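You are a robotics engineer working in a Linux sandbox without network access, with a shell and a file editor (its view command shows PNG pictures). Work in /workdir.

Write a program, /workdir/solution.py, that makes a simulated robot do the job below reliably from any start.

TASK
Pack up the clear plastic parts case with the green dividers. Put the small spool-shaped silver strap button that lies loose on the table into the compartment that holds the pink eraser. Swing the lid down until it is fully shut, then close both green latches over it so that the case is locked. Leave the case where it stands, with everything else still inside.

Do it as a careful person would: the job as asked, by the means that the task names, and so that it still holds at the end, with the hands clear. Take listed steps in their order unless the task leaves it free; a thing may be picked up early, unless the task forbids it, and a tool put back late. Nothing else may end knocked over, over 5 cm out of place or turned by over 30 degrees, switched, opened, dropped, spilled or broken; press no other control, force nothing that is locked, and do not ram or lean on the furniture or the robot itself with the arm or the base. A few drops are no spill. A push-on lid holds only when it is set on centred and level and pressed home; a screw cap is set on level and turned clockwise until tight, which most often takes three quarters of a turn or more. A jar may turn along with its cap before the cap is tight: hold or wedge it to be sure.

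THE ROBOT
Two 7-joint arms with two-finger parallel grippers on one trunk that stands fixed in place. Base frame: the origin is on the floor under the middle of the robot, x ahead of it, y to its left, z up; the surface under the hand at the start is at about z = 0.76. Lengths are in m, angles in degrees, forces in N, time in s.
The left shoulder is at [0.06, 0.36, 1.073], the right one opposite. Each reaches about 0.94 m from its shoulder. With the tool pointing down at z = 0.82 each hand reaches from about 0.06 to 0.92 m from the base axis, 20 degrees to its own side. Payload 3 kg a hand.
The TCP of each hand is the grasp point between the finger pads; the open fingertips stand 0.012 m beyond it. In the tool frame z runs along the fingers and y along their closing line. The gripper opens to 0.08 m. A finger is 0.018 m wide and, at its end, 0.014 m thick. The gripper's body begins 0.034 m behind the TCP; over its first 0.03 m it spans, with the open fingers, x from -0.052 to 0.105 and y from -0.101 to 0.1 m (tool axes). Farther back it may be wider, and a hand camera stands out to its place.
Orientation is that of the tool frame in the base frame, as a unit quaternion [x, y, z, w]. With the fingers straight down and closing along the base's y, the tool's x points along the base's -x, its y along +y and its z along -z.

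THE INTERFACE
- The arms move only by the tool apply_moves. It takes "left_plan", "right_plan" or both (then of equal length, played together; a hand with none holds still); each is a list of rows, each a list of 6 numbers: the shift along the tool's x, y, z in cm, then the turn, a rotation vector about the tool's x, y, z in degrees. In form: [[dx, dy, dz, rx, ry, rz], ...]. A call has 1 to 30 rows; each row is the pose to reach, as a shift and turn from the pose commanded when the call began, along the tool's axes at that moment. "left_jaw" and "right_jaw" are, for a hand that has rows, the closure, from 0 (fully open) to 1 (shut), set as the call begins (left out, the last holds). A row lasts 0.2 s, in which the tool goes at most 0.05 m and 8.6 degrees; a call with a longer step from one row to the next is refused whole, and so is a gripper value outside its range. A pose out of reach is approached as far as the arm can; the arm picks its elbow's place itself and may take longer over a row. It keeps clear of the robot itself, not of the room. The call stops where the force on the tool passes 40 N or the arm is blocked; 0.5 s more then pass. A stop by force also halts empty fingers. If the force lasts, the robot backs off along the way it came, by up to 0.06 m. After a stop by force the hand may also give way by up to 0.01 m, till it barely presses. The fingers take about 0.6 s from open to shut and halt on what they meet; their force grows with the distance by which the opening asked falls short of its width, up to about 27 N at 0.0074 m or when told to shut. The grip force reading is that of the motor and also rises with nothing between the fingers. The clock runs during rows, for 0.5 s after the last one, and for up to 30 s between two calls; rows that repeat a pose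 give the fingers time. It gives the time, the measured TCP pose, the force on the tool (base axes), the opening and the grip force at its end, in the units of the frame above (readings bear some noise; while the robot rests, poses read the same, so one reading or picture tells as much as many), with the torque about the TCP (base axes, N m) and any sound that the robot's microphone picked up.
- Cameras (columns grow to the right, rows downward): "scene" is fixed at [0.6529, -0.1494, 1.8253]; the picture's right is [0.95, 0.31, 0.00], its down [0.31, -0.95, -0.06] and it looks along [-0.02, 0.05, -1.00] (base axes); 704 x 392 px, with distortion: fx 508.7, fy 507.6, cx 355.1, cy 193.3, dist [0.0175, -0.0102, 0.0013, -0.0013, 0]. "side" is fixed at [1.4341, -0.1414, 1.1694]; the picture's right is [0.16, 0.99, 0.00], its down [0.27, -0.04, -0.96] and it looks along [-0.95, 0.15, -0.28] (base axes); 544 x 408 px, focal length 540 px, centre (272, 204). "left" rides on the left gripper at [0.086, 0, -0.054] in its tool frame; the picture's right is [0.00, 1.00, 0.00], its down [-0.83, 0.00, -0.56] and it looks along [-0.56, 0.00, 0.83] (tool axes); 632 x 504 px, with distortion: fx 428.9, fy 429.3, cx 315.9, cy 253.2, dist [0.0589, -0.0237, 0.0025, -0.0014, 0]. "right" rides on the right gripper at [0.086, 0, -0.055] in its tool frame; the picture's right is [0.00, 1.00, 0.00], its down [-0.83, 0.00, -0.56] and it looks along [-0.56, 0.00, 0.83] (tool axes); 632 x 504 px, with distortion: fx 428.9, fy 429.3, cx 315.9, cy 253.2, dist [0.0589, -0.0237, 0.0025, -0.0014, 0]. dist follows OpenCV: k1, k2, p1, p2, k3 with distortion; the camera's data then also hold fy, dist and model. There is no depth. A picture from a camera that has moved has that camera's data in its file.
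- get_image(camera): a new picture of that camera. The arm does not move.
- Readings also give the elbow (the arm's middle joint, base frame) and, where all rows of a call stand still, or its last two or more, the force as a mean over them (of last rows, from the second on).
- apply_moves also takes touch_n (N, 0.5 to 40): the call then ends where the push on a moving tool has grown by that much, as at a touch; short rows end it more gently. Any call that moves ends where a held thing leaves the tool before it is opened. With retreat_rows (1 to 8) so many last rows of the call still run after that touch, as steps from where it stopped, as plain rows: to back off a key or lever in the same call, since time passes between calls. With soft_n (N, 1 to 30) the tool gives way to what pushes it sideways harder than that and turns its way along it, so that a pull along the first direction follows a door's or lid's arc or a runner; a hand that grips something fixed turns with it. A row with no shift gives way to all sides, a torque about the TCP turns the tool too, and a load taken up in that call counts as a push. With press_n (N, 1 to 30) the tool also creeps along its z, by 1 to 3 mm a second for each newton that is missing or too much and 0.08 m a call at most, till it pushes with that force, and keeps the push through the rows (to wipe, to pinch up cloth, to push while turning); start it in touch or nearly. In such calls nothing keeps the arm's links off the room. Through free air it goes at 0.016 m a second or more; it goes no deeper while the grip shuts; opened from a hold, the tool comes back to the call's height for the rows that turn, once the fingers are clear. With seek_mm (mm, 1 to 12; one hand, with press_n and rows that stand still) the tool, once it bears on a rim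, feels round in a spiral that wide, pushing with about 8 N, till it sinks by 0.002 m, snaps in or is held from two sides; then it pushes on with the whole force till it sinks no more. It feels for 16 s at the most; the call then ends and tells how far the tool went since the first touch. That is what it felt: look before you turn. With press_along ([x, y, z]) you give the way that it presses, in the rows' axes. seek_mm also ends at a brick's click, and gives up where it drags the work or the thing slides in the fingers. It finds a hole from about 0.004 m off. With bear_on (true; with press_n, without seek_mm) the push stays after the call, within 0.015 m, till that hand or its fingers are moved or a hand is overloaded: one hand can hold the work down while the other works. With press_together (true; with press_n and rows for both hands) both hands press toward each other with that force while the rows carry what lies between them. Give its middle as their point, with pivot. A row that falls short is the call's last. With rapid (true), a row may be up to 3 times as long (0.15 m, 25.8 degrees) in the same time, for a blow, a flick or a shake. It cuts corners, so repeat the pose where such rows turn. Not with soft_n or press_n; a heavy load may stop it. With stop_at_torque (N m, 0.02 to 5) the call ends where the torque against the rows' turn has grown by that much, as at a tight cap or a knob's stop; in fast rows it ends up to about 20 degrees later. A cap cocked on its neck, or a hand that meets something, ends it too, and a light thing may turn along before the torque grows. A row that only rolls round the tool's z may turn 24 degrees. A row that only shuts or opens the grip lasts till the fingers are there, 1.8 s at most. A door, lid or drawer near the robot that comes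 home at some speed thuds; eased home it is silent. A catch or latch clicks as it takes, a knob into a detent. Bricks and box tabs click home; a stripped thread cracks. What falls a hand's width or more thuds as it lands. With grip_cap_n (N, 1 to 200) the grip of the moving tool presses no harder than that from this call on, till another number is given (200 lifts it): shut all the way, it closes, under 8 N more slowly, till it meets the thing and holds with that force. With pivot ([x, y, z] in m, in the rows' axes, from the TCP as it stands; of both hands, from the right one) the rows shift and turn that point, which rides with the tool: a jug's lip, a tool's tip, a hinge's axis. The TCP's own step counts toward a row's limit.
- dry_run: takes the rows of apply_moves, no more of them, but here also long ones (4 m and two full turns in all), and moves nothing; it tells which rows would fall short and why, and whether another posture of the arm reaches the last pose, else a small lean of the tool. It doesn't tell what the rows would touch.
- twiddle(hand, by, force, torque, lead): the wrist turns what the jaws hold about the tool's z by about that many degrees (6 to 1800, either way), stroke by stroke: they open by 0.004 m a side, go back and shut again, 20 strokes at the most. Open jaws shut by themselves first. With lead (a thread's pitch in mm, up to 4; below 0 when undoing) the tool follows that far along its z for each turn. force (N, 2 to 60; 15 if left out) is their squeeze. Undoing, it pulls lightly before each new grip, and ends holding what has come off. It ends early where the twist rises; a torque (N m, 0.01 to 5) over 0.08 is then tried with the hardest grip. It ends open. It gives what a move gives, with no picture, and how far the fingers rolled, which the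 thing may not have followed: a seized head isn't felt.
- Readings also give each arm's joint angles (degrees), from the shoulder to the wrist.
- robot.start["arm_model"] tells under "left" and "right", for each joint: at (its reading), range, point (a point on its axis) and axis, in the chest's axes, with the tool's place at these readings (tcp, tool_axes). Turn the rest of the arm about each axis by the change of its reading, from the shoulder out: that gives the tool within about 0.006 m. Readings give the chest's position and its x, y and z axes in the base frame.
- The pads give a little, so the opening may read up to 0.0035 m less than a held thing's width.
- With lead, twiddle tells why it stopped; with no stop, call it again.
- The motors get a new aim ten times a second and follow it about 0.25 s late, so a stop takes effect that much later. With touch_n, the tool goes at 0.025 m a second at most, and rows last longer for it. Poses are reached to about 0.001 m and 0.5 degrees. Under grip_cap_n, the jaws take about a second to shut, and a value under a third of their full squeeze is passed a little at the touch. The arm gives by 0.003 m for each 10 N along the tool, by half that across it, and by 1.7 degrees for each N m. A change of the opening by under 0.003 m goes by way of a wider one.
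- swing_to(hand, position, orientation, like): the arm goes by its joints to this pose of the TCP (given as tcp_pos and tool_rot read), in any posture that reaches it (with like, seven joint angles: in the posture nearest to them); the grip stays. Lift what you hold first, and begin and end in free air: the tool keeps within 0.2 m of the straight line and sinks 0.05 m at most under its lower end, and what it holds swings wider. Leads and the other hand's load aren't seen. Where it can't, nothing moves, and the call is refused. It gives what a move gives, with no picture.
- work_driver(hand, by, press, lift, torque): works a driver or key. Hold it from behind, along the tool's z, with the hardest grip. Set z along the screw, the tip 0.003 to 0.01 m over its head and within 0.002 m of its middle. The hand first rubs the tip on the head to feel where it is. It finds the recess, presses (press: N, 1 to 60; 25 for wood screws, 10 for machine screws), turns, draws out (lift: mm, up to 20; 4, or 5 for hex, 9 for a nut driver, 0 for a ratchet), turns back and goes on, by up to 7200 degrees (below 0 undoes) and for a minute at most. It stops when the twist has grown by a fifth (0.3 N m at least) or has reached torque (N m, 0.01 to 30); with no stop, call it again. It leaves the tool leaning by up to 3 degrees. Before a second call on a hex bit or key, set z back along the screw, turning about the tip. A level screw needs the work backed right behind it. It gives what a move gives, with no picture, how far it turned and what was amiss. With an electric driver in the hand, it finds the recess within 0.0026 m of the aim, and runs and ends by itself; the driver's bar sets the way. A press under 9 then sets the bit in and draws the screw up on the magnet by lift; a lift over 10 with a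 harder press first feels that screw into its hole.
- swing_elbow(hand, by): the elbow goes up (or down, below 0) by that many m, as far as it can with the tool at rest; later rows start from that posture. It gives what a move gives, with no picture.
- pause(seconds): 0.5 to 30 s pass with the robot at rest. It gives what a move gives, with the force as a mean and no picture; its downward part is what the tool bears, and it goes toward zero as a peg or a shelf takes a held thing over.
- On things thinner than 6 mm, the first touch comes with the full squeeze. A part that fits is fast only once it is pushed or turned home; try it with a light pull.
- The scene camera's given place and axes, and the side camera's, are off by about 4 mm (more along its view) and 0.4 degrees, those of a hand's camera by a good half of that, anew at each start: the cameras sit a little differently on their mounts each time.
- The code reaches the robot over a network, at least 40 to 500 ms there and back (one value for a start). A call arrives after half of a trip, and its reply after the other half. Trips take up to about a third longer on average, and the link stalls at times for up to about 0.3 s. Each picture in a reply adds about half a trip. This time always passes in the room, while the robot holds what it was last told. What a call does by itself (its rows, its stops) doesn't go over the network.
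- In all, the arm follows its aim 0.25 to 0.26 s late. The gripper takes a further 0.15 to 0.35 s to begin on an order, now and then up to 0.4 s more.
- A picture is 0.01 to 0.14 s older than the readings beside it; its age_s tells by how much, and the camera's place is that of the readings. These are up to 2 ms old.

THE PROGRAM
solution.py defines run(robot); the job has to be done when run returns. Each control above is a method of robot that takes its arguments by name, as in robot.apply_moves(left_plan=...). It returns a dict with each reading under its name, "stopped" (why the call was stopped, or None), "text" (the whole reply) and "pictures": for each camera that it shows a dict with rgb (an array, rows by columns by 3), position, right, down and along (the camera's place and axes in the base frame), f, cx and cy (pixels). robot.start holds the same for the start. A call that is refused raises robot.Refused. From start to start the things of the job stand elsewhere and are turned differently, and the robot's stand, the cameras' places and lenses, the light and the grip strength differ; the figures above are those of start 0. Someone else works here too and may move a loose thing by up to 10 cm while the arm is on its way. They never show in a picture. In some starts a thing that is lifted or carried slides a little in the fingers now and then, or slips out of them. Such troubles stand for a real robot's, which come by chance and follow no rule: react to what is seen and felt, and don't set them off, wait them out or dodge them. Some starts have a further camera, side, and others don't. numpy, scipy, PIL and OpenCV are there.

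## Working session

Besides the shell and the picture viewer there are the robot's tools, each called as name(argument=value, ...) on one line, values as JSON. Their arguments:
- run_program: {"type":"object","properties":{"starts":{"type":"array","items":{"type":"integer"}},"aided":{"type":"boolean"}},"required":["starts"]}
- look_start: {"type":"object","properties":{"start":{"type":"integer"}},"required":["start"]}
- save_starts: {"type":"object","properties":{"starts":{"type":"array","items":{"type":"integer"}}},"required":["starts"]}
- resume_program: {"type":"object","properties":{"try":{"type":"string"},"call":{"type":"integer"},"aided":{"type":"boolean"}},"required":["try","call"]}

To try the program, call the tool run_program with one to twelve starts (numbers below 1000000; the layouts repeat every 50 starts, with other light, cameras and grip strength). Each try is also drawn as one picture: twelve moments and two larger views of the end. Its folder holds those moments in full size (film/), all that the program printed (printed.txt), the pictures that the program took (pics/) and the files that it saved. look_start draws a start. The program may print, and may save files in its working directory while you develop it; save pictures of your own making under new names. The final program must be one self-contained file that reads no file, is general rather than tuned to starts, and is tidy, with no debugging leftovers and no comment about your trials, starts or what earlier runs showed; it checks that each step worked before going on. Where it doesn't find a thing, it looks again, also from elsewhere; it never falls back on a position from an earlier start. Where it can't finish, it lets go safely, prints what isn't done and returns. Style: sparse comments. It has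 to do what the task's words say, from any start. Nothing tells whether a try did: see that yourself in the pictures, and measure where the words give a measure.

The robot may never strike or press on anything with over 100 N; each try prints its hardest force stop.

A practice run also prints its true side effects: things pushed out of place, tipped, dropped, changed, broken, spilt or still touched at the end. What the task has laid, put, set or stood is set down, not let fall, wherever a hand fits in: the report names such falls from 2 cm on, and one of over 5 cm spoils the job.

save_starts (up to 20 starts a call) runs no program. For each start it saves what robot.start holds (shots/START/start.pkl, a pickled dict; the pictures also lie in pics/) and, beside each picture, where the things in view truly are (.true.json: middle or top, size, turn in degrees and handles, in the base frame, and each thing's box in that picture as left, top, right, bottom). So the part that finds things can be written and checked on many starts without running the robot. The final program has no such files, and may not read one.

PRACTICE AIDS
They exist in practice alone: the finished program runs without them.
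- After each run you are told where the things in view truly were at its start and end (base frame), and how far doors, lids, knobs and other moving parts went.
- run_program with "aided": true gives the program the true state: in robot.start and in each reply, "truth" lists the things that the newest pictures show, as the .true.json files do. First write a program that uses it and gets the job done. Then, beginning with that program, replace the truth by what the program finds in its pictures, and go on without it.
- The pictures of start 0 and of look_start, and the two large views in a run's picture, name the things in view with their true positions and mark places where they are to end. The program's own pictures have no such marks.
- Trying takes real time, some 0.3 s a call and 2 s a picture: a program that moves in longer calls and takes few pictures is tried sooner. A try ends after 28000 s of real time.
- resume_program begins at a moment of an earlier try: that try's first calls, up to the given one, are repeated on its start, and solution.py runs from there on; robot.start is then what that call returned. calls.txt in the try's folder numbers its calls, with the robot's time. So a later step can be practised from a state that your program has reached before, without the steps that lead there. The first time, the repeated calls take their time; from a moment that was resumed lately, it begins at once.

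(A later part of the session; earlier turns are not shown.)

View /workdir/ends.png

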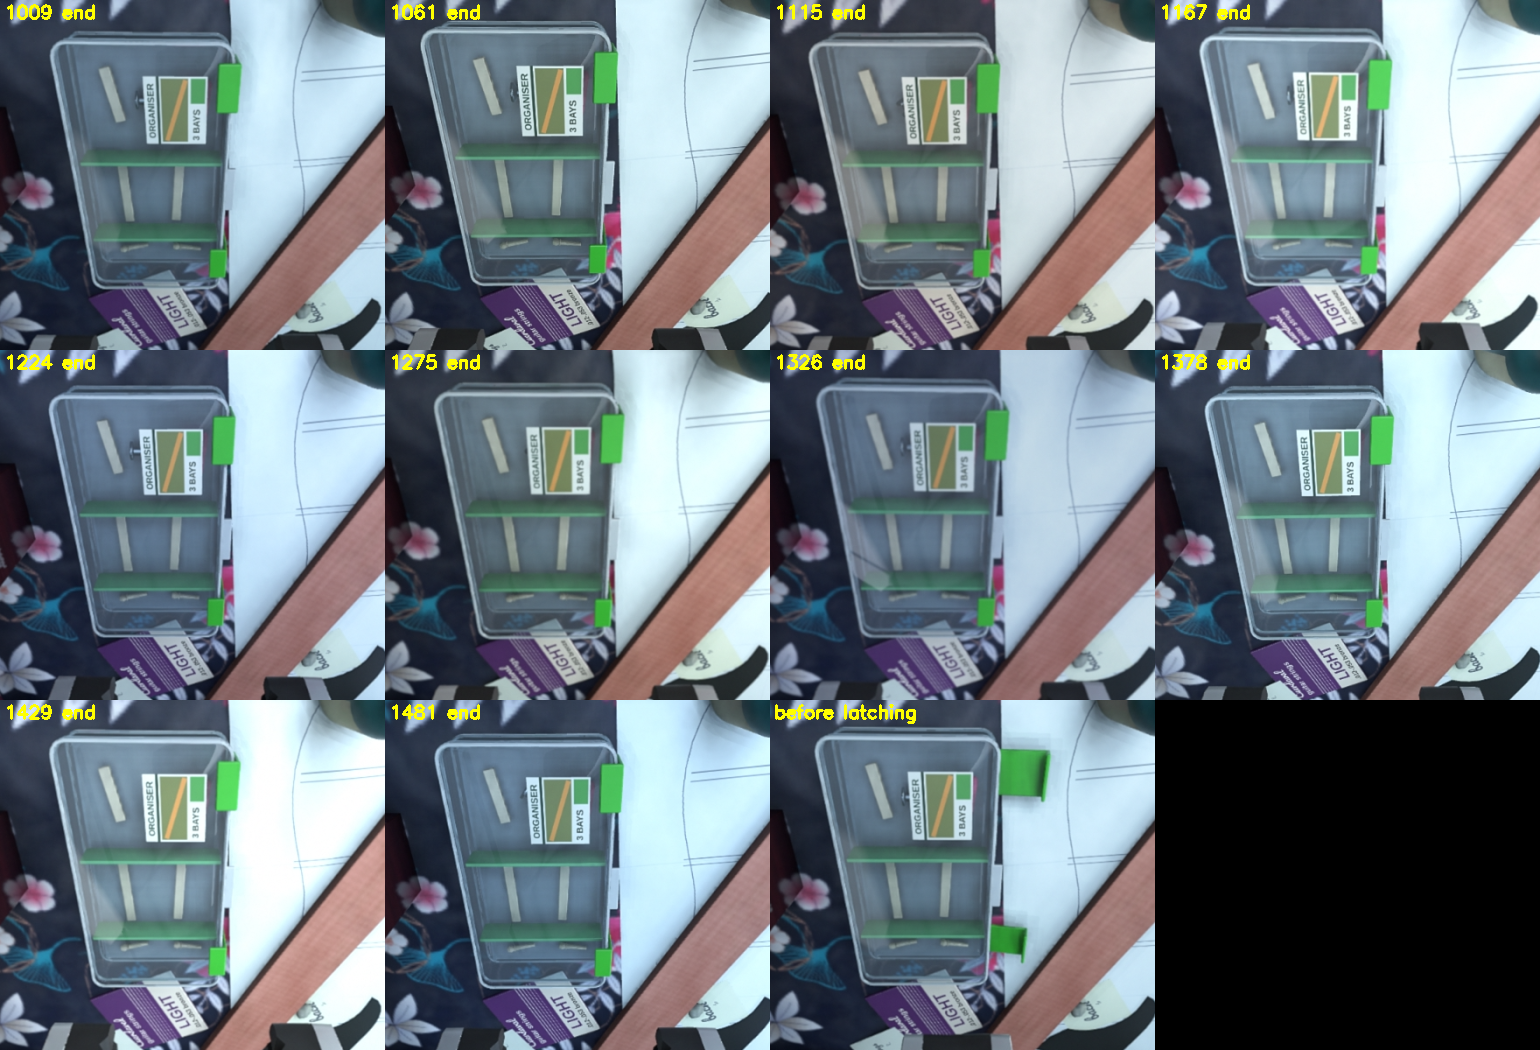

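run_program(starts=[2018,2082,2135,2187,2238,2289,2340,2391,2443,2494,2546])

```text
start 2018: the program ran to its end; ended at 196 s after 96 calls; force stops 0; side effects: none; picture: runs/029_start2018/film.png
truly, at the start (base frame, m): strap button middle [0.811, 0.156, 0.768], turned 0.0 degrees; parts case middle [0.66, -0.266, 0.777], turned 176.0 degrees; parts case lid middle [0.655, -0.349, 0.857], turned to 100.0 degrees (shut 0.0, open 115.0); green latch middle [0.744, -0.181, 0.776], turned to 80.0 degrees (shut 0.0, open 80.0); green latch middle [0.581, -0.171, 0.776], turned to 80.0 degrees (shut 0.0, open 80.0); spare neck tuning key middle [0.483, 0.391, 0.843], turned to -0.0 degrees (shut 0.0, open 360.0); tuner power key middle [0.429, -0.399, 0.843], slid to -0.0 (shut 0.0, open 0.002); spare neck tuning key middle [0.448, 0.378, 0.837], turned to -0.0 degrees (shut 0.0, open 360.0); clip-on tuner middle [0.432, -0.415, 0.825], turned 176.0 degrees; spare neck tuning key middle [0.413, 0.366, 0.831], turned to -0.0 degrees (shut 0.0, open 360.0); b string tuning key middle [0.508, -0.369, 0.82], turned to -0.0 degrees (shut 0.0, open 360.0); g string tuning key middle [0.471, -0.366, 0.811], turned to -0.0 degrees (shut 0.0, open 360.0); high e string tuning key middle [0.545, -0.371, 0.828], turned to -0.0 degrees (shut 0.0, open 360.0); a string tuning key middle [0.501, -0.479, 0.82], turned to 0.0 degrees (shut 0.0, open 360.0); d string tuning key middle [0.464, -0.477, 0.811], turned to 0.0 degrees (shut 0.0, open 360.0); low e string tuning key middle [0.538, -0.482, 0.828], turned to 0.0 degrees (shut 0.0, open 360.0)
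truly, at the end (base frame, m): strap button middle [0.606, -0.259, 0.771], turned 178.0 degrees; parts case middle [0.665, -0.261, 0.777], turned 177.0 degrees; parts case lid middle [0.665, -0.261, 0.801], turned to -0.0 degrees (shut 0.0, open 115.0); green latch middle [0.747, -0.2, 0.793], turned to -0.0 degrees (shut 0.0, open 80.0); green latch middle [0.584, -0.193, 0.793], turned to -0.0 degrees (shut 0.0, open 80.0); tuner power key middle [0.429, -0.399, 0.843], slid to -0.0 (shut 0.0, open 0.002); clip-on tuner middle [0.432, -0.415, 0.825], turned 176.0 degrees; spare neck tuning key middle [0.483, 0.391, 0.843], turned to -0.0 degrees (shut 0.0, open 360.0); spare neck tuning key middle [0.448, 0.378, 0.837], turned to -0.0 degrees (shut 0.0, open 360.0); spare neck tuning key middle [0.413, 0.366, 0.831], turned to -0.0 degrees (shut 0.0, open 360.0); d string tuning key middle [0.464, -0.477, 0.811], turned to -0.0 degrees (shut 0.0, open 360.0); a string tuning key middle [0.501, -0.479, 0.82], turned to -0.0 degrees (shut 0.0, open 360.0); g string tuning key middle [0.471, -0.366, 0.811], turned to -0.0 degrees (shut 0.0, open 360.0); b string tuning key middle [0.508, -0.369, 0.82], turned to -0.0 degrees (shut 0.0, open 360.0); low e string tuning key middle [0.538, -0.482, 0.828], turned to -0.0 degrees (shut 0.0, open 360.0); high e string tuning key middle [0.545, -0.371, 0.828], turned to -0.0 degrees (shut 0.0, open 360.0)
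truly, parts that move: parts case lid turns from 0 (shut) to 115 (open) degrees: 100 at the start, -0 to 100 on the way, -0 at the end; green latch turns from 0 (shut) to 80 (open) degrees: 80 at the start, 79.6 to 80 on the way, 79.6 at the end; green latch turns from 0 (shut) to 80 (open) degrees: 80 at the start, 80 to 80 on the way, 80 at the end; spare neck tuning key turns from 0 (shut) to 360 (open) degrees: -0 at the start, -0 to -0 on the way, -0 at the end; tuner power key slides from 0 (shut) to 2 (open) mm: -0 at the start, -0 to -0 on the way, -0 at the end; spare neck tuning key turns from 0 (shut) to 360 (open) degrees: -0 at the start, -0 to -0 on the way, -0 at the end; spare neck tuning key turns from 0 (shut) to 360 (open) degrees: -0 at the start, -0 to -0 on the way, -0 at the end; b string tuning key turns from 0 (shut) to 360 (open) degrees: -0 at the start, -0 to -0 on the way, -0 at the end

start 2082: the program ran to its end; ended at 195 s after 96 calls; force stops 0; side effects: none; picture: runs/029_start2082/film.png
truly, at the start (base frame, m): strap button middle [0.754, 0.175, 0.768], turned -116.0 degrees; parts case middle [0.66, -0.266, 0.777], turned 176.0 degrees; parts case lid middle [0.655, -0.349, 0.857], turned to 100.0 degrees (shut 0.0, open 115.0); green latch middle [0.744, -0.181, 0.776], turned to 80.0 degrees (shut 0.0, open 80.0); green latch middle [0.581, -0.171, 0.776], turned to 80.0 degrees (shut 0.0, open 80.0); tuner power key middle [0.429, -0.399, 0.843], slid to -0.0 (shut 0.0, open 0.002); clip-on tuner middle [0.432, -0.415, 0.825], turned 176.0 degrees; spray cap middle [0.526, -0.1, 0.876], turned -180.0 degrees; spray button middle [0.526, -0.1, 0.877], slid to -0.0 (shut 0.0, open 0.004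); g string tuning key middle [0.472, -0.366, 0.811], turned to -0.0 degrees (shut 0.0, open 360.0); b string tuning key middle [0.509, -0.368, 0.82], turned to -0.0 degrees (shut 0.0, open 360.0); high e string tuning key middle [0.545, -0.371, 0.828], turned to -0.0 degrees (shut 0.0, open 360.0); d string tuning key middle [0.464, -0.476, 0.811], turned to 0.0 degrees (shut 0.0, open 360.0); a string tuning key middle [0.501, -0.479, 0.82], turned to 0.0 degrees (shut 0.0, open 360.0); low e string tuning key middle [0.538, -0.481, 0.828], turned to 0.0 degrees (shut 0.0, open 360.0); polish spray bottle middle [0.526, -0.1, 0.812], turned -180.0 degrees
truly, at the end (base frame, m): strap button middle [0.6, -0.259, 0.771], turned 88.0 degrees; parts case middle [0.668, -0.259, 0.777], turned 178.0 degrees; parts case lid middle [0.668, -0.259, 0.801], turned to -0.0 degrees (shut 0.0, open 115.0); green latch middle [0.748, -0.198, 0.793], turned to -0.0 degrees (shut 0.0, open 80.0); green latch middle [0.585, -0.192, 0.793], turned to -0.0 degrees (shut 0.0, open 80.0); tuner power key middle [0.429, -0.399, 0.843], slid to -0.0 (shut 0.0, open 0.002); clip-on tuner middle [0.432, -0.415, 0.825], turned 176.0 degrees; d string tuning key middle [0.464, -0.476, 0.811], turned to -0.0 degrees (shut 0.0, open 360.0); a string tuning key middle [0.501, -0.479, 0.82], turned to -0.0 degrees (shut 0.0, open 360.0); g string tuning key middle [0.472, -0.366, 0.811], turned to -0.0 degrees (shut 0.0, open 360.0); b string tuning key middle [0.509, -0.368, 0.82], turned to -0.0 degrees (shut 0.0, open 360.0); low e string tuning key middle [0.538, -0.481, 0.828], turned to -0.0 degrees (shut 0.0, open 360.0); high e string tuning key middle [0.545, -0.371, 0.828], turned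 to -0.0 degrees (shut 0.0, open 360.0); spare neck tuning key middle [0.519, 0.291, 0.843], turned to 0.0 degrees (shut 0.0, open 360.0); spare neck tuning key middle [0.484, 0.278, 0.837], turned to 0.0 degrees (shut 0.0, open 360.0); spare neck tuning key middle [0.449, 0.265, 0.831], turned to 0.0 degrees (shut 0.0, open 360.0)
truly, parts that move: parts case lid turns from 0 (shut) to 115 (open) degrees: 100 at the start, -0 to 100 on the way, -0 at the end; green latch turns from 0 (shut) to 80 (open) degrees: 80 at the start, 80 to 80 on the way, 80 at the end; green latch turns from 0 (shut) to 80 (open) degrees: 80 at the start, 80 to 80 on the way, 80 at the end; tuner power key slides from 0 (shut) to 2 (open) mm: -0 at the start, -0 to -0 on the way, -0 at the end; spray button slides from 0 (shut) to 4 (open) mm: -0 at the start, -0 to -0 on the way, -0 at the end; g string tuning key turns from 0 (shut) to 360 (open) degrees: -0 at the start, -0 to -0 on the way, -0 at the end; b string tuning key turns from 0 (shut) to 360 (open) degrees: -0 at the start, -0 to -0 on the way, -0 at the end; high e string tuning key turns from 0 (shut) to 360 (open) degrees: -0 at the start, -0 to -0 on the way, -0 at the end

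start 2135: the program ran to its end; ended at 203 s after 97 calls; force stops 0; side effects: none; picture: runs/029_start2135/film.png
truly, at the start (base frame, m): strap button middle [0.599, 0.209, 0.768], turned -136.0 degrees; parts case middle [0.71, -0.216, 0.777], turned 176.0 degrees; parts case lid middle [0.705, -0.299, 0.857], turned to 100.0 degrees (shut 0.0, open 115.0); green latch middle [0.794, -0.131, 0.776], turned to 80.0 degrees (shut 0.0, open 80.0); green latch middle [0.631, -0.121, 0.776], turned to 80.0 degrees (shut 0.0, open 80.0); high e string tuning key middle [0.595, -0.321, 0.828], turned to -0.0 degrees (shut 0.0, open 360.0); spray cap middle [0.576, -0.05, 0.876], turned -180.0 degrees; spray button middle [0.576, -0.05, 0.877], slid to -0.0 (shut 0.0, open 0.004); b string tuning key middle [0.559, -0.318, 0.82], turned to -0.0 degrees (shut 0.0, open 360.0); clip-on tuner middle [0.482, -0.365, 0.825], turned 176.0 degrees; g string tuning key middle [0.522, -0.316, 0.811], turned to -0.0 degrees (shut 0.0, open 360.0); low e string tuning key middle [0.588, -0.431, 0.828], turned to 0.0 degrees (shut 0.0, open 360.0); a string tuning key middle [0.551, -0.429, 0.82], turned to 0.0 degrees (shut 0.0, open 360.0); d string tuning key middle [0.514, -0.426, 0.811], turned to 0.0 degrees (shut 0.0, open 360.0); neck rest middle [0.686, -0.382, 0.808], turned 176.0 degrees; spare neck tuning key middle [0.569, 0.341, 0.843], turned to 0.0 degrees (shut 0.0, open 360.0)
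truly, at the end (base frame, m): strap button middle [0.646, -0.208, 0.771], turned 86.0 degrees; parts case middle [0.713, -0.211, 0.777], turned 176.0 degrees; parts case lid middle [0.713, -0.21, 0.801], turned to -0.0 degrees (shut 0.0, open 115.0); green latch middle [0.796, -0.151, 0.793], turned to -0.0 degrees (shut 0.0, open 80.0); green latch middle [0.633, -0.141, 0.793], turned to -0.0 degrees (shut 0.0, open 80.0); tuner power key middle [0.479, -0.349, 0.843], slid to -0.0 (shut 0.0, open 0.002); spare neck tuning key middle [0.462, 0.416, 0.831], turned to -0.0 degrees (shut 0.0, open 360.0); spare neck tuning key middle [0.498, 0.429, 0.837], turned to -0.0 degrees (shut 0.0, open 360.0); clip-on tuner middle [0.482, -0.365, 0.825], turned 176.0 degrees; spare neck tuning key middle [0.533, 0.441, 0.843], turned to -0.0 degrees (shut 0.0, open 360.0); spare neck tuning key middle [0.499, 0.315, 0.831], turned to 0.0 degrees (shut 0.0, open 360.0); spare neck tuning key middle [0.534, 0.328, 0.837], turned to 0.0 degrees (shut 0.0, open 360.0); d string tuning key middle [0.514, -0.426, 0.811], turned to 0.0 degrees (shut 0.0, open 360.0); spare neck tuning key middle [0.569, 0.341, 0.843], turned to 0.0 degrees (shut 0.0, open 360.0); a string tuning key middle [0.551, -0.429, 0.82], turned to 0.0 degrees (shut 0.0, open 360.0); low e string tuning key middle [0.588, -0.431, 0.828], turned to 0.0 degrees (shut 0.0, open 360.0)
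truly, parts that move: parts case lid turns from 0 (shut) to 115 (open) degrees: 100 at the start, -0 to 100 on the way, -0 at the end; green latch turns from 0 (shut) to 80 (open) degrees: 80 at the start, 71.7 to 80 on the way, 71.7 at the end; green latch turns from 0 (shut) to 80 (open) degrees: 80 at the start, 80 to 80 on the way, 80 at the end; high e string tuning key turns from 0 (shut) to 360 (open) degrees: -0 at the start, -0 to -0 on the way, -0 at the end; spray button slides from 0 (shut) to 4 (open) mm: -0 at the start, -0 to -0 on the way, -0 at the end; b string tuning key turns from 0 (shut) to 360 (open) degrees: -0 at the start, -0 to -0 on the way, -0 at the end; g string tuning key turns from 0 (shut) to 360 (open) degrees: -0 at the start, -0 to -0 on the way, -0 at the end; low e string tuning key turns from 0 (shut) to 360 (open) degrees: 0 at the start, 0 to 0 on the way, 0 at the end

start 2187: the program ran to its end; ended at 1576 s after 802 calls; force stops 0; side effects: none; picture: runs/029_start2187/film.png
truly, at the start (base frame, m): strap button middle [0.794, 0.227, 0.768], turned -169.0 degrees; parts case middle [0.66, -0.216, 0.777], turned 176.0 degrees; parts case lid middle [0.655, -0.299, 0.857], turned to 100.0 degrees (shut 0.0, open 115.0); green latch middle [0.744, -0.131, 0.776], turned to 80.0 degrees (shut 0.0, open 80.0); green latch middle [0.581, -0.121, 0.776], turned to 80.0 degrees (shut 0.0, open 80.0); spare neck tuning key middle [0.519, 0.341, 0.843], turned to 0.0 degrees (shut 0.0, open 360.0); tuner power key middle [0.429, -0.349, 0.843], slid to -0.0 (shut 0.0, open 0.002); spray cap middle [0.526, -0.051, 0.876], turned 180.0 degrees; spray button middle [0.526, -0.051, 0.877], slid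 to -0.0 (shut 0.0, open 0.004); spare neck tuning key middle [0.484, 0.328, 0.837], turned to 0.0 degrees (shut 0.0, open 360.0); clip-on tuner middle [0.432, -0.365, 0.825], turned 176.0 degrees; spare neck tuning key middle [0.449, 0.315, 0.831], turned to 0.0 degrees (shut 0.0, open 360.0); high e string tuning key middle [0.545, -0.321, 0.828], turned to -0.0 degrees (shut 0.0, open 360.0); bridge pin middle [0.61, 0.209, 0.765], turned -144.0 degrees; bridge pin middle [0.631, 0.183, 0.765], turned -124.0 degrees; bridge pin middle [0.624, 0.199, 0.765], turned -130.0 degrees
truly, at the end (base frame, m): strap button middle [0.794, 0.227, 0.768], turned -169.0 degrees; parts case middle [0.66, -0.216, 0.777], turned 176.0 degrees; parts case lid middle [0.655, -0.299, 0.857], turned to 100.0 degrees (shut 0.0, open 115.0); green latch middle [0.744, -0.131, 0.776], turned to 80.0 degrees (shut 0.0, open 80.0); green latch middle [0.581, -0.121, 0.776], turned to 80.0 degrees (shut 0.0, open 80.0); spare neck tuning key middle [0.448, 0.428, 0.837], turned to -0.0 degrees (shut 0.0, open 360.0); spare neck tuning key middle [0.483, 0.441, 0.843], turned to -0.0 degrees (shut 0.0, open 360.0); tuner power key middle [0.429, -0.349, 0.843], slid to -0.0 (shut 0.0, open 0.002); spare neck tuning key middle [0.413, 0.416, 0.831], turned to -0.0 degrees (shut 0.0, open 360.0); clip-on tuner middle [0.432, -0.365, 0.825], turned 176.0 degrees; spare neck tuning key middle [0.484, 0.328, 0.837], turned to 0.0 degrees (shut 0.0, open 360.0); spare neck tuning key middle [0.519, 0.341, 0.843], turned to 0.0 degrees (shut 0.0, open 360.0); a string tuning key middle [0.501, -0.429, 0.82], turned to 0.0 degrees (shut 0.0, open 360.0); d string tuning key middle [0.464, -0.427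, 0.811], turned to 0.0 degrees (shut 0.0, open 360.0); spare neck tuning key middle [0.449, 0.315, 0.831], turned to 0.0 degrees (shut 0.0, open 360.0); low e string tuning key middle [0.538, -0.432, 0.828], turned to 0.0 degrees (shut 0.0, open 360.0)
truly, parts that move: parts case lid turns from 0 (shut) to 115 (open) degrees: 100 at the start, 100 to 100 on the way, 100 at the end; green latch turns from 0 (shut) to 80 (open) degrees: 80 at the start, 80 to 80 on the way, 80 at the end; green latch turns from 0 (shut) to 80 (open) degrees: 80 at the start, 80 to 80 on the way, 80 at the end; spare neck tuning key turns from 0 (shut) to 360 (open) degrees: 0 at the start, 0 to 0 on the way, 0 at the end; tuner power key slides from 0 (shut) to 2 (open) mm: -0 at the start, -0 to -0 on the way, -0 at the end; spray button slides from 0 (shut) to 4 (open) mm: -0 at the start, -0 to -0 on the way, -0 at the end; spare neck tuning key turns from 0 (shut) to 360 (open) degrees: 0 at the start, 0 to 0 on the way, 0 at the end; spare neck tuning key turns from 0 (shut) to 360 (open) degrees: 0 at the start, 0 to 0 on the way, 0 at the end
Stopped: the strap button could not be moved. Not done: put the strap button in with the eraser, shut the lid, close both latches.

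start 2238: the program ran to its end; ended at 189 s after 97 calls; force stops 0; side effects: none; picture: runs/029_start2238/film.png
truly, at the start (base frame, m): strap button middle [0.812, 0.152, 0.767], turned -132.0 degrees; parts case middle [0.66, -0.266, 0.777], turned 176.0 degrees; parts case lid middle [0.655, -0.349, 0.857], turned to 100.0 degrees (shut 0.0, open 115.0); green latch middle [0.744, -0.181, 0.776], turned to 80.0 degrees (shut 0.0, open 80.0); green latch middle [0.581, -0.171, 0.776], turned to 80.0 degrees (shut 0.0, open 80.0); tuner power key middle [0.429, -0.399, 0.843], slid to -0.0 (shut 0.0, open 0.002); clip-on tuner middle [0.432, -0.415, 0.825], turned 176.0 degrees; high e string tuning key middle [0.545, -0.371, 0.828], turned to -0.0 degrees (shut 0.0, open 360.0); b string tuning key middle [0.509, -0.368, 0.82], turned to -0.0 degrees (shut 0.0, open 360.0); low e string tuning key middle [0.538, -0.481, 0.828], turned to 0.0 degrees (shut 0.0, open 360.0); a string tuning key middle [0.501, -0.479, 0.82], turned to 0.0 degrees (shut 0.0, open 360.0); g string tuning key middle [0.472, -0.366, 0.811], turned to -0.0 degrees (shut 0.0, open 360.0); d string tuning key middle [0.464, -0.476, 0.811], turned to 0.0 degrees (shut 0.0, open 360.0); spare neck tuning key middle [0.519, 0.291, 0.843], turned to 0.0 degrees (shut 0.0, open 360.0); spray cap middle [0.526, -0.1, 0.876], turned -180.0 degrees; spray button middle [0.526, -0.1, 0.877], slid to -0.0 (shut 0.0, open 0.004)
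truly, at the end (base frame, m): strap button middle [0.596, -0.26, 0.771], turned 86.0 degrees; parts case middle [0.663, -0.263, 0.777], turned 176.0 degrees; parts case lid middle [0.663, -0.262, 0.801], turned to -0.0 degrees (shut 0.0, open 115.0); green latch middle [0.746, -0.203, 0.793], turned to -0.0 degrees (shut 0.0, open 80.0); green latch middle [0.583, -0.193, 0.793], turned to -0.0 degrees (shut 0.0, open 80.0); tuner power key middle [0.429, -0.399, 0.843], slid to -0.0 (shut 0.0, open 0.002); spare neck tuning key middle [0.483, 0.391, 0.843], turned to -0.0 degrees (shut 0.0, open 360.0); clip-on tuner middle [0.432, -0.415, 0.825], turned 176.0 degrees; spare neck tuning key middle [0.448, 0.379, 0.837], turned to -0.0 degrees (shut 0.0, open 360.0); spare neck tuning key middle [0.412, 0.366, 0.831], turned to -0.0 degrees (shut 0.0, open 360.0); a string tuning key middle [0.501, -0.479, 0.82], turned to -0.0 degrees (shut 0.0, open 360.0); d string tuning key middle [0.464, -0.476, 0.811], turned to -0.0 degrees (shut 0.0, open 360.0); b string tuning key middle [0.509, -0.368, 0.82], turned to -0.0 degrees (shut 0.0, open 360.0); g string tuning key middle [0.472, -0.366, 0.811], turned to -0.0 degrees (shut 0.0, open 360.0); low e string tuning key middle [0.538, -0.481, 0.828], turned to -0.0 degrees (shut 0.0, open 360.0); high e string tuning key middle [0.545, -0.371, 0.828], turned to -0.0 degrees (shut 0.0, open 360.0)
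truly, parts that move: parts case lid turns from 0 (shut) to 115 (open) degrees: 100 at the start, -0 to 100 on the way, -0 at the end; green latch turns from 0 (shut) to 80 (open) degrees: 80 at the start, 80 to 80 on the way, 80 at the end; green latch turns from 0 (shut) to 80 (open) degrees: 80 at the start, 80 to 80 on the way, 80 at the end; tuner power key slides from 0 (shut) to 2 (open) mm: -0 at the start, -0 to -0 on the way, -0 at the end; high e string tuning key turns from 0 (shut) to 360 (open) degrees: -0 at the start, -0 to -0 on the way, -0 at the end; b string tuning key turns from 0 (shut) to 360 (open) degrees: -0 at the start, -0 to -0 on the way, -0 at the end; low e string tuning key turns from 0 (shut) to 360 (open) degrees: 0 at the start, 0 to 0 on the way, -0 at the end; a string tuning key turns from 0 (shut) to 360 (open) degrees: 0 at the start, 0 to 0 on the way, -0 at the end

start 2289: the program ran to its end; ended at 202 s after 97 calls; force stops 0; side effects: none; picture: runs/029_start2289/film.png
truly, at the start (base frame, m): strap button middle [0.762, 0.16, 0.768], turned 104.0 degrees; parts case middle [0.66, -0.266, 0.777], turned 176.0 degrees; parts case lid middle [0.655, -0.349, 0.857], turned to 100.0 degrees (shut 0.0, open 115.0); green latch middle [0.744, -0.181, 0.776], turned to 80.0 degrees (shut 0.0, open 80.0); green latch middle [0.581, -0.171, 0.776], turned to 80.0 degrees (shut 0.0, open 80.0); spray cap middle [0.526, -0.1, 0.876], turned -180.0 degrees; spray button middle [0.526, -0.1, 0.877], slid to -0.0 (shut 0.0, open 0.004); tuner power key middle [0.429, -0.399, 0.843], slid to -0.0 (shut 0.0, open 0.002); clip-on tuner middle [0.432, -0.415, 0.825], turned 176.0 degrees; g string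 tuning key middle [0.472, -0.366, 0.811], turned to -0.0 degrees (shut 0.0, open 360.0); b string tuning key middle [0.509, -0.368, 0.82], turned to -0.0 degrees (shut 0.0, open 360.0); high e string tuning key middle [0.545, -0.371, 0.828], turned to -0.0 degrees (shut 0.0, open 360.0); polish spray bottle middle [0.526, -0.1, 0.812], turned -180.0 degrees; d string tuning key middle [0.464, -0.476, 0.811], turned to 0.0 degrees (shut 0.0, open 360.0); a string tuning key middle [0.501, -0.479, 0.82], turned to 0.0 degrees (shut 0.0, open 360.0); low e string tuning key middle [0.538, -0.481, 0.828], turned to 0.0 degrees (shut 0.0, open 360.0)
truly, at the end (base frame, m): strap button middle [0.598, -0.253, 0.771], turned -94.0 degrees; parts case middle [0.664, -0.26, 0.777], turned 176.0 degrees; parts case lid middle [0.664, -0.259, 0.801], turned to -0.0 degrees (shut 0.0, open 115.0); green latch middle [0.747, -0.2, 0.793], turned to -0.0 degrees (shut 0.0, open 80.0); green latch middle [0.584, -0.19, 0.793], turned to -0.0 degrees (shut 0.0, open 80.0); tuner power key middle [0.429, -0.399, 0.843], slid to -0.0 (shut 0.0, open 0.002); spare neck tuning key middle [0.483, 0.391, 0.843], turned to -0.0 degrees (shut 0.0, open 360.0); clip-on tuner middle [0.432, -0.415, 0.825], turned 176.0 degrees; spare neck tuning key middle [0.448, 0.379, 0.837], turned to -0.0 degrees (shut 0.0, open 360.0); spare neck tuning key middle [0.412, 0.366, 0.831], turned to -0.0 degrees (shut 0.0, open 360.0); d string tuning key middle [0.464, -0.476, 0.811], turned to 0.0 degrees (shut 0.0, open 360.0); a string tuning key middle [0.501, -0.479, 0.82], turned to 0.0 degrees (shut 0.0, open 360.0); g string tuning key middle [0.472, -0.366, 0.811], turned to -0.0 degrees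 (shut 0.0, open 360.0); b string tuning key middle [0.509, -0.368, 0.82], turned to -0.0 degrees (shut 0.0, open 360.0); low e string tuning key middle [0.538, -0.481, 0.828], turned to 0.0 degrees (shut 0.0, open 360.0); spare neck tuning key middle [0.519, 0.291, 0.843], turned to 0.0 degrees (shut 0.0, open 360.0)
truly, parts that move: parts case lid turns from 0 (shut) to 115 (open) degrees: 100 at the start, -0 to 100 on the way, -0 at the end; green latch turns from 0 (shut) to 80 (open) degrees: 80 at the start, 80 to 80 on the way, 80 at the end; green latch turns from 0 (shut) to 80 (open) degrees: 80 at the start, 80 to 80 on the way, 80 at the end; spray button slides from 0 (shut) to 4 (open) mm: -0 at the start, -0 to -0 on the way, -0 at the end; tuner power key slides from 0 (shut) to 2 (open) mm: -0 at the start, -0 to -0 on the way, -0 at the end; g string tuning key turns from 0 (shut) to 360 (open) degrees: -0 at the start, -0 to -0 on the way, -0 at the end; b string tuning key turns from 0 (shut) to 360 (open) degrees: -0 at the start, -0 to -0 on the way, -0 at the end; high e string tuning key turns from 0 (shut) to 360 (open) degrees: -0 at the start, -0 to -0 on the way, -0 at the end

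start 2340: the program ran to its end; ended at 212 s after 98 calls; force stops 0; side effects: none; picture: runs/029_start2340/film.png
truly, at the start (base frame, m): strap button middle [0.516, 0.223, 0.767], turned -44.0 degrees; parts case middle [0.66, -0.216, 0.777], turned 176.0 degrees; parts case lid middle [0.655, -0.299, 0.857], turned to 100.0 degrees (shut 0.0, open 115.0); green latch middle [0.744, -0.131, 0.776], turned to 80.0 degrees (shut 0.0, open 80.0); green latch middle [0.581, -0.121, 0.776], turned to 80.0 degrees (shut 0.0, open 80.0); tuner power key middle [0.429, -0.349, 0.843], slid to -0.0 (shut 0.0, open 0.002); clip-on tuner middle [0.432, -0.365, 0.825], turned 176.0 degrees; g string tuning key middle [0.471, -0.316, 0.811], turned to -0.0 degrees (shut 0.0, open 360.0); b string tuning key middle [0.508, -0.319, 0.82], turned to -0.0 degrees (shut 0.0, open 360.0); spray cap middle [0.526, -0.051, 0.876], turned 180.0 degrees; spray button middle [0.526, -0.051, 0.877], slid to -0.0 (shut 0.0, open 0.004); high e string tuning key middle [0.545, -0.321, 0.828], turned to -0.0 degrees (shut 0.0, open 360.0); d string tuning key middle [0.464, -0.427, 0.811], turned to 0.0 degrees (shut 0.0, open 360.0); a string tuning key middle [0.501, -0.429, 0.82], turned to 0.0 degrees (shut 0.0, open 360.0); low e string tuning key middle [0.538, -0.432, 0.828], turned to 0.0 degrees (shut 0.0, open 360.0); polish spray bottle middle [0.526, -0.051, 0.812], turned 180.0 degrees
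truly, at the end (base frame, m): strap button middle [0.595, -0.21, 0.771], turned 84.0 degrees; parts case middle [0.663, -0.214, 0.777], turned 176.0 degrees; parts case lid middle [0.663, -0.213, 0.801], turned to -0.0 degrees (shut 0.0, open 115.0); green latch middle [0.746, -0.154, 0.793], turned to -0.0 degrees (shut 0.0, open 80.0); green latch middle [0.583, -0.144, 0.793], turned to -0.0 degrees (shut 0.0, open 80.0); spare neck tuning key middle [0.448, 0.428, 0.837], turned to -0.0 degrees (shut 0.0, open 360.0); spare neck tuning key middle [0.483, 0.441, 0.843], turned to -0.0 degrees (shut 0.0, open 360.0); tuner power key middle [0.429, -0.349, 0.843], slid to -0.0 (shut 0.0, open 0.002); spare neck tuning key middle [0.413, 0.416, 0.831], turned to -0.0 degrees (shut 0.0, open 360.0); clip-on tuner middle [0.432, -0.365, 0.825], turned 176.0 degrees; spare neck tuning key middle [0.484, 0.328, 0.837], turned to 0.0 degrees (shut 0.0, open 360.0); spare neck tuning key middle [0.519, 0.341, 0.843], turned to 0.0 degrees (shut 0.0, open 360.0); spare neck tuning key middle [0.449, 0.315, 0.831], turned to 0.0 degrees (shut 0.0, open 360.0); a string tuning key middle [0.501, -0.429, 0.82], turned to 0.0 degrees (shut 0.0, open 360.0); d string tuning key middle [0.464, -0.427, 0.811], turned to 0.0 degrees (shut 0.0, open 360.0); low e string tuning key middle [0.538, -0.432, 0.828], turned to 0.0 degrees (shut 0.0, open 360.0)
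truly, parts that move: parts case lid turns from 0 (shut) to 115 (open) degrees: 100 at the start, -0 to 100.1 on the way, -0 at the end; green latch turns from 0 (shut) to 80 (open) degrees: 80 at the start, 80 to 80 on the way, 80 at the end; green latch turns from 0 (shut) to 80 (open) degrees: 80 at the start, 80 to 80 on the way, 80 at the end; tuner power key slides from 0 (shut) to 2 (open) mm: -0 at the start, -0 to -0 on the way, -0 at the end; g string tuning key turns from 0 (shut) to 360 (open) degrees: -0 at the start, -0 to -0 on the way, -0 at the end; b string tuning key turns from 0 (shut) to 360 (open) degrees: -0 at the start, -0 to -0 on the way, -0 at the end; spray button slides from 0 (shut) to 4 (open) mm: -0 at the start, -0 to -0 on the way, -0 at the end; high e string tuning key turns from 0 (shut) to 360 (open) degrees: -0 at the start, -0 to -0 on the way, -0 at the end

start 2391: the program ran to its end; ended at 192 s after 96 calls; force stops 0; side effects: none; picture: runs/029_start2391/film.png
truly, at the start (base frame, m): strap button middle [0.5, 0.224, 0.767], turned -63.0 degrees; parts case middle [0.66, -0.216, 0.777], turned 176.0 degrees; parts case lid middle [0.655, -0.299, 0.857], turned to 100.0 degrees (shut 0.0, open 115.0); green latch middle [0.744, -0.131, 0.776], turned to 80.0 degrees (shut 0.0, open 80.0); green latch middle [0.581, -0.121, 0.776], turned to 80.0 degrees (shut 0.0, open 80.0); spray cap middle [0.526, -0.05, 0.876], turned -180.0 degrees; spray button middle [0.526, -0.05, 0.877], slid to -0.0 (shut 0.0, open 0.004); high e string tuning key middle [0.545, -0.321, 0.828], turned to -0.0 degrees (shut 0.0, open 360.0); b string tuning key middle [0.509, -0.318, 0.82], turned to -0.0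 degrees (shut 0.0, open 360.0); clip-on tuner middle [0.432, -0.365, 0.825], turned 176.0 degrees; low e string tuning key middle [0.538, -0.431, 0.828], turned to 0.0 degrees (shut 0.0, open 360.0); spare neck tuning key middle [0.519, 0.341, 0.843], turned to 0.0 degrees (shut 0.0, open 360.0); a string tuning key middle [0.501, -0.429, 0.82], turned to 0.0 degrees (shut 0.0, open 360.0); spare neck tuning key middle [0.484, 0.328, 0.837], turned to 0.0 degrees (shut 0.0, open 360.0); g string tuning key middle [0.472, -0.316, 0.811], turned to -0.0 degrees (shut 0.0, open 360.0); spare neck tuning key middle [0.449, 0.315, 0.831], turned to 0.0 degrees (shut 0.0, open 360.0)
truly, at the end (base frame, m): strap button middle [0.597, -0.217, 0.771], turned -94.0 degrees; parts case middle [0.663, -0.214, 0.777], turned 177.0 degrees; parts case lid middle [0.663, -0.214, 0.801], turned to -0.0 degrees (shut 0.0, open 115.0); green latch middle [0.745, -0.155, 0.793], turned to -0.0 degrees (shut 0.0, open 80.0); green latch middle [0.582, -0.145, 0.793], turned to -0.0 degrees (shut 0.0, open 80.0); tuner power key middle [0.429, -0.349, 0.843], slid to -0.0 (shut 0.0, open 0.002); clip-on tuner middle [0.432, -0.365, 0.825], turned 176.0 degrees; spare neck tuning key middle [0.484, 0.328, 0.837], turned to 0.0 degrees (shut 0.0, open 360.0); spare neck tuning key middle [0.519, 0.341, 0.843], turned to 0.0 degrees (shut 0.0, open 360.0); a string tuning key middle [0.501, -0.429, 0.82], turned to 0.0 degrees (shut 0.0, open 360.0); d string tuning key middle [0.464, -0.426, 0.811], turned to 0.0 degrees (shut 0.0, open 360.0); spare neck tuning key middle [0.449, 0.315, 0.831], turned to 0.0 degrees (shut 0.0, open 360.0); low e string tuning key middle [0.538,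 -0.431, 0.828], turned to 0.0 degrees (shut 0.0, open 360.0); b string tuning key middle [0.509, -0.318, 0.82], turned to -0.0 degrees (shut 0.0, open 360.0); g string tuning key middle [0.472, -0.316, 0.811], turned to -0.0 degrees (shut 0.0, open 360.0); high e string tuning key middle [0.545, -0.321, 0.828], turned to -0.0 degrees (shut 0.0, open 360.0)
truly, parts that move: parts case lid turns from 0 (shut) to 115 (open) degrees: 100 at the start, -0 to 100 on the way, -0 at the end; green latch turns from 0 (shut) to 80 (open) degrees: 80 at the start, 80 to 80 on the way, 80 at the end; green latch turns from 0 (shut) to 80 (open) degrees: 80 at the start, 80 to 80 on the way, 80 at the end; spray button slides from 0 (shut) to 4 (open) mm: -0 at the start, -0 to -0 on the way, -0 at the end; high e string tuning key turns from 0 (shut) to 360 (open) degrees: -0 at the start, -0 to -0 on the way, -0 at the end; b string tuning key turns from 0 (shut) to 360 (open) degrees: -0 at the start, -0 to -0 on the way, -0 at the end; low e string tuning key turns from 0 (shut) to 360 (open) degrees: 0 at the start, 0 to 0 on the way, 0 at the end; spare neck tuning key turns from 0 (shut) to 360 (open) degrees: 0 at the start, 0 to 0 on the way, 0 at the end

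start 2443: the program ran to its end; ended at 220 s after 112 calls; force stops 0; side effects: none; picture: runs/029_start2443/film.png
truly, at the start (base frame, m): strap button middle [0.713, 0.218, 0.768], turned -38.0 degrees; parts case middle [0.66, -0.216, 0.777], turned 176.0 degrees; parts case lid middle [0.655, -0.299, 0.857], turned to 100.0 degrees (shut 0.0, open 115.0); green latch middle [0.744, -0.131, 0.776], turned to 80.0 degrees (shut 0.0, open 80.0); green latch middle [0.581, -0.121, 0.776], turned to 80.0 degrees (shut 0.0, open 80.0); high e string tuning key middle [0.545, -0.321, 0.828], turned to -0.0 degrees (shut 0.0, open 360.0); b string tuning key middle [0.508, -0.319, 0.82], turned to -0.0 degrees (shut 0.0, open 360.0); low e string tuning key middle [0.538, -0.432, 0.828], turned to 0.0 degrees (shut 0.0, open 360.0); tuner power key middle [0.429, -0.349, 0.843], slid to -0.0 (shut 0.0, open 0.002); neck rest middle [0.636, -0.383, 0.808], turned 176.0 degrees; clip-on tuner middle [0.432, -0.365, 0.825], turned 176.0 degrees; g string tuning key middle [0.471, -0.316, 0.811], turned to -0.0 degrees (shut 0.0, open 360.0); spray cap middle [0.526, -0.051, 0.876], turned 180.0 degrees; spray button middle [0.526, -0.051, 0.877], slid to -0.0 (shut 0.0, open 0.004); spare neck tuning key middle [0.484, 0.328, 0.837], turned to 0.0 degrees (shut 0.0, open 360.0); spare neck tuning key middle [0.519, 0.341, 0.843], turned to 0.0 degrees (shut 0.0, open 360.0)
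truly, at the end (base frame, m): strap button middle [0.604, -0.216, 0.771], turned 157.0 degrees; parts case middle [0.662, -0.226, 0.777], turned 173.0 degrees; parts case lid middle [0.662, -0.225, 0.801], turned to -0.0 degrees (shut 0.0, open 115.0); green latch middle [0.748, -0.172, 0.793], turned to -0.0 degrees (shut 0.0, open 80.0); green latch middle [0.586, -0.151, 0.793], turned to -0.0 degrees (shut 0.0, open 80.0); spare neck tuning key middle [0.448, 0.428, 0.837], turned to -0.0 degrees (shut 0.0, open 360.0); tuner power key middle [0.429, -0.349, 0.843], slid to -0.0 (shut 0.0, open 0.002); spare neck tuning key middle [0.483, 0.441, 0.843], turned to -0.0 degrees (shut 0.0, open 360.0); spare neck tuning key middle [0.413, 0.416, 0.831], turned to -0.0 degrees (shut 0.0, open 360.0); clip-on tuner middle [0.432, -0.365, 0.825], turned 176.0 degrees; spare neck tuning key middle [0.484, 0.328, 0.837], turned to 0.0 degrees (shut 0.0, open 360.0); spare neck tuning key middle [0.519, 0.341, 0.843], turned to 0.0 degrees (shut 0.0, open 360.0); a string tuning key middle [0.501, -0.429, 0.82], turned to 0.0 degrees (shut 0.0, open 360.0); d string tuning key middle [0.464, -0.427, 0.811], turned to 0.0 degrees (shut 0.0, open 360.0); spare neck tuning key middle [0.449, 0.315, 0.831], turned to 0.0 degrees (shut 0.0, open 360.0); low e string tuning key middle [0.538, -0.432, 0.828], turned to 0.0 degrees (shut 0.0, open 360.0)
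truly, parts that move: parts case lid turns from 0 (shut) to 115 (open) degrees: 100 at the start, -0 to 100 on the way, -0 at the end; green latch turns from 0 (shut) to 80 (open) degrees: 80 at the start, 80 to 80 on the way, 80 at the end; green latch turns from 0 (shut) to 80 (open) degrees: 80 at the start, 80 to 80 on the way, 80 at the end; high e string tuning key turns from 0 (shut) to 360 (open) degrees: -0 at the start, -0 to -0 on the way, -0 at the end; b string tuning key turns from 0 (shut) to 360 (open) degrees: -0 at the start, -0 to -0 on the way, -0 at the end; low e string tuning key turns from 0 (shut) to 360 (open) degrees: 0 at the start, 0 to 0 on the way, 0 at the end; tuner power key slides from 0 (shut) to 2 (open) mm: -0 at the start, -0 to -0 on the way, -0 at the end; g string tuning key turns from 0 (shut) to 360 (open) degrees: -0 at the start, -0 to -0 on the way, -0 at the end

start 2494: the program ran to its end; ended at 195 s after 98 calls; force stops 0; side effects: none; picture: runs/029_start2494/film.png
truly, at the start (base frame, m): strap button middle [0.78, 0.153, 0.768], turned -74.0 degrees; parts case middle [0.66, -0.266, 0.777], turned 176.0 degrees; parts case lid middle [0.655, -0.349, 0.857], turned to 100.0 degrees (shut 0.0, open 115.0); green latch middle [0.744, -0.181, 0.776], turned to 80.0 degrees (shut 0.0, open 80.0); green latch middle [0.581, -0.171, 0.776], turned to 80.0 degrees (shut 0.0, open 80.0); spare neck tuning key middle [0.519, 0.291, 0.843], turned to 0.0 degrees (shut 0.0, open 360.0); spray cap middle [0.526, -0.101, 0.876], turned 180.0 degrees; spare neck tuning key middle [0.449, 0.265, 0.831], turned to 0.0 degrees (shut 0.0, open 360.0); spray button middle [0.526, -0.101, 0.877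], slid to -0.0 (shut 0.0, open 0.004); bridge pin middle [0.61, 0.159, 0.765], turned -144.0 degrees; bridge pin middle [0.624, 0.149, 0.765], turned -130.0 degrees; tuner power key middle [0.429, -0.399, 0.843], slid to -0.0 (shut 0.0, open 0.002); bridge pin middle [0.631, 0.133, 0.765], turned -124.0 degrees; sheet of plastic film middle [0.632, 0.151, 0.76], its own corners [[0.636, 0.211, 0.76], [0.572, 0.155, 0.761], [0.629, 0.091, 0.76], [0.692, 0.148, 0.76]], 100% lying open; clip-on tuner middle [0.432, -0.415, 0.825], turned 176.0 degrees; b string tuning key middle [0.508, -0.369, 0.82], turned to -0.0 degrees (shut 0.0, open 360.0)
truly, at the end (base frame, m): strap button middle [0.596, -0.259, 0.771], turned 86.0 degrees; parts case middle [0.665, -0.267, 0.777], turned 176.0 degrees; parts case lid middle [0.665, -0.266, 0.801], turned to -0.0 degrees (shut 0.0, open 115.0); green latch middle [0.747, -0.207, 0.793], turned to -0.0 degrees (shut 0.0, open 80.0); green latch middle [0.584, -0.196, 0.793], turned to -0.0 degrees (shut 0.0, open 80.0); tuner power key middle [0.429, -0.399, 0.843], slid to -0.0 (shut 0.0, open 0.002); clip-on tuner middle [0.432, -0.415, 0.825], turned 176.0 degrees; spare neck tuning key middle [0.483, 0.391, 0.843], turned to -0.0 degrees (shut 0.0, open 360.0); spare neck tuning key middle [0.448, 0.378, 0.837], turned to -0.0 degrees (shut 0.0, open 360.0); spare neck tuning key middle [0.413, 0.366, 0.831], turned to -0.0 degrees (shut 0.0, open 360.0); d string tuning key middle [0.464, -0.477, 0.811], turned to -0.0 degrees (shut 0.0, open 360.0); a string tuning key middle [0.501, -0.479, 0.82], turned to -0.0 degrees (shut 0.0, open 360.0); g string tuning key middle [0.471, -0.366, 0.811], turned to -0.0 degrees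 (shut 0.0, open 360.0); b string tuning key middle [0.508, -0.369, 0.82], turned to -0.0 degrees (shut 0.0, open 360.0); low e string tuning key middle [0.538, -0.482, 0.828], turned to -0.0 degrees (shut 0.0, open 360.0); high e string tuning key middle [0.545, -0.371, 0.828], turned to -0.0 degrees (shut 0.0, open 360.0)
truly, parts that move: parts case lid turns from 0 (shut) to 115 (open) degrees: 100 at the start, -0 to 100 on the way, -0 at the end; green latch turns from 0 (shut) to 80 (open) degrees: 80 at the start, 80 to 80 on the way, 80 at the end; green latch turns from 0 (shut) to 80 (open) degrees: 80 at the start, 80 to 80 on the way, 80 at the end; spare neck tuning key turns from 0 (shut) to 360 (open) degrees: 0 at the start, 0 to 0 on the way, 0 at the end; spare neck tuning key turns from 0 (shut) to 360 (open) degrees: 0 at the start, 0 to 0 on the way, 0 at the end; spray button slides from 0 (shut) to 4 (open) mm: -0 at the start, -0 to -0 on the way, -0 at the end; tuner power key slides from 0 (shut) to 2 (open) mm: -0 at the start, -0 to -0 on the way, -0 at the end; b string tuning key turns from 0 (shut) to 360 (open) degrees: -0 at the start, -0 to -0 on the way, -0 at the end

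start 2546: the program ran to its end; ended at 211 s after 97 calls; force stops 0; side effects: none; picture: runs/029_start2546/film.png
truly, at the start (base frame, m): strap button middle [0.773, 0.183, 0.768], turned -172.0 degrees; parts case middle [0.66, -0.266, 0.777], turned 176.0 degrees; parts case lid middle [0.655, -0.349, 0.857], turned to 100.0 degrees (shut 0.0, open 115.0); green latch middle [0.744, -0.181, 0.776], turned to 80.0 degrees (shut 0.0, open 80.0); green latch middle [0.581, -0.171, 0.776], turned to 80.0 degrees (shut 0.0, open 80.0); high e string tuning key middle [0.545, -0.371, 0.828], turned to -0.0 degrees (shut 0.0, open 360.0); low e string tuning key middle [0.538, -0.481, 0.828], turned to 0.0 degrees (shut 0.0, open 360.0); tuner power key middle [0.429, -0.399, 0.843], slid to -0.0 (shut 0.0, open 0.002); b string tuning key middle [0.509, -0.368, 0.82], turned to -0.0 degrees (shut 0.0, open 360.0); clip-on tuner middle [0.432, -0.415, 0.825], turned 176.0 degrees; a string tuning key middle [0.501, -0.479, 0.82], turned to 0.0 degrees (shut 0.0, open 360.0); spray cap middle [0.526, -0.1, 0.876], turned -180.0 degrees; spray button middle [0.526, -0.1, 0.877], slid to -0.0 (shut 0.0, open 0.004); g string tuning key middle [0.472, -0.366, 0.811], turned to -0.0 degrees (shut 0.0, open 360.0); spare neck tuning key middle [0.519, 0.291, 0.843], turned to 0.0 degrees (shut 0.0, open 360.0); d string tuning key middle [0.464, -0.476, 0.811], turned to 0.0 degrees (shut 0.0, open 360.0)
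truly, at the end (base frame, m): strap button middle [0.607, -0.263, 0.771], turned -2.0 degrees; parts case middle [0.666, -0.26, 0.777], turned 176.0 degrees; parts case lid middle [0.666, -0.259, 0.801], turned to -0.0 degrees (shut 0.0, open 115.0); green latch middle [0.749, -0.201, 0.793], turned to -0.0 degrees (shut 0.0, open 80.0); green latch middle [0.586, -0.189, 0.793], turned to -0.0 degrees (shut 0.0, open 80.0); tuner power key middle [0.429, -0.399, 0.843], slid to -0.0 (shut 0.0, open 0.002); clip-on tuner middle [0.432, -0.415, 0.825], turned 176.0 degrees; spare neck tuning key middle [0.448, 0.379, 0.837], turned to -0.0 degrees (shut 0.0, open 360.0); spare neck tuning key middle [0.412, 0.366, 0.831], turned to -0.0 degrees (shut 0.0, open 360.0); d string tuning key middle [0.464, -0.476, 0.811], turned to -0.0 degrees (shut 0.0, open 360.0); a string tuning key middle [0.501, -0.479, 0.82], turned to -0.0 degrees (shut 0.0, open 360.0); g string tuning key middle [0.472, -0.366, 0.811], turned to -0.0 degrees (shut 0.0, open 360.0); b string tuning key middle [0.509, -0.368, 0.82], turned to -0.0 degrees (shut 0.0, open 360.0); low e string tuning key middle [0.538, -0.481, 0.828], turned to -0.0 degrees (shut 0.0, open 360.0); high e string tuning key middle [0.545, -0.371, 0.828], turned to -0.0 degrees (shut 0.0, open 360.0); spare neck tuning key middle [0.519, 0.291, 0.843], turned to 0.0 degrees (shut 0.0, open 360.0)
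truly, parts that move: parts case lid turns from 0 (shut) to 115 (open) degrees: 100 at the start, -0 to 100 on the way, -0 at the end; green latch turns from 0 (shut) to 80 (open) degrees: 80 at the start, 80 to 80 on the way, 80 at the end; green latch turns from 0 (shut) to 80 (open) degrees: 80 at the start, 80 to 80 on the way, 80 at the end; high e string tuning key turns from 0 (shut) to 360 (open) degrees: -0 at the start, -0 to -0 on the way, -0 at the end; low e string tuning key turns from 0 (shut) to 360 (open) degrees: 0 at the start, 0 to 0 on the way, -0 at the end; tuner power key slides from 0 (shut) to 2 (open) mm: -0 at the start, -0 to -0 on the way, -0 at the end; b string tuning key turns from 0 (shut) to 360 (open) degrees: -0 at the start, -0 to -0 on the way, -0 at the end; a string tuning key turns from 0 (shut) to 360 (open) degrees: 0 at the start, 0 to 0 on the way, -0 at the end
```

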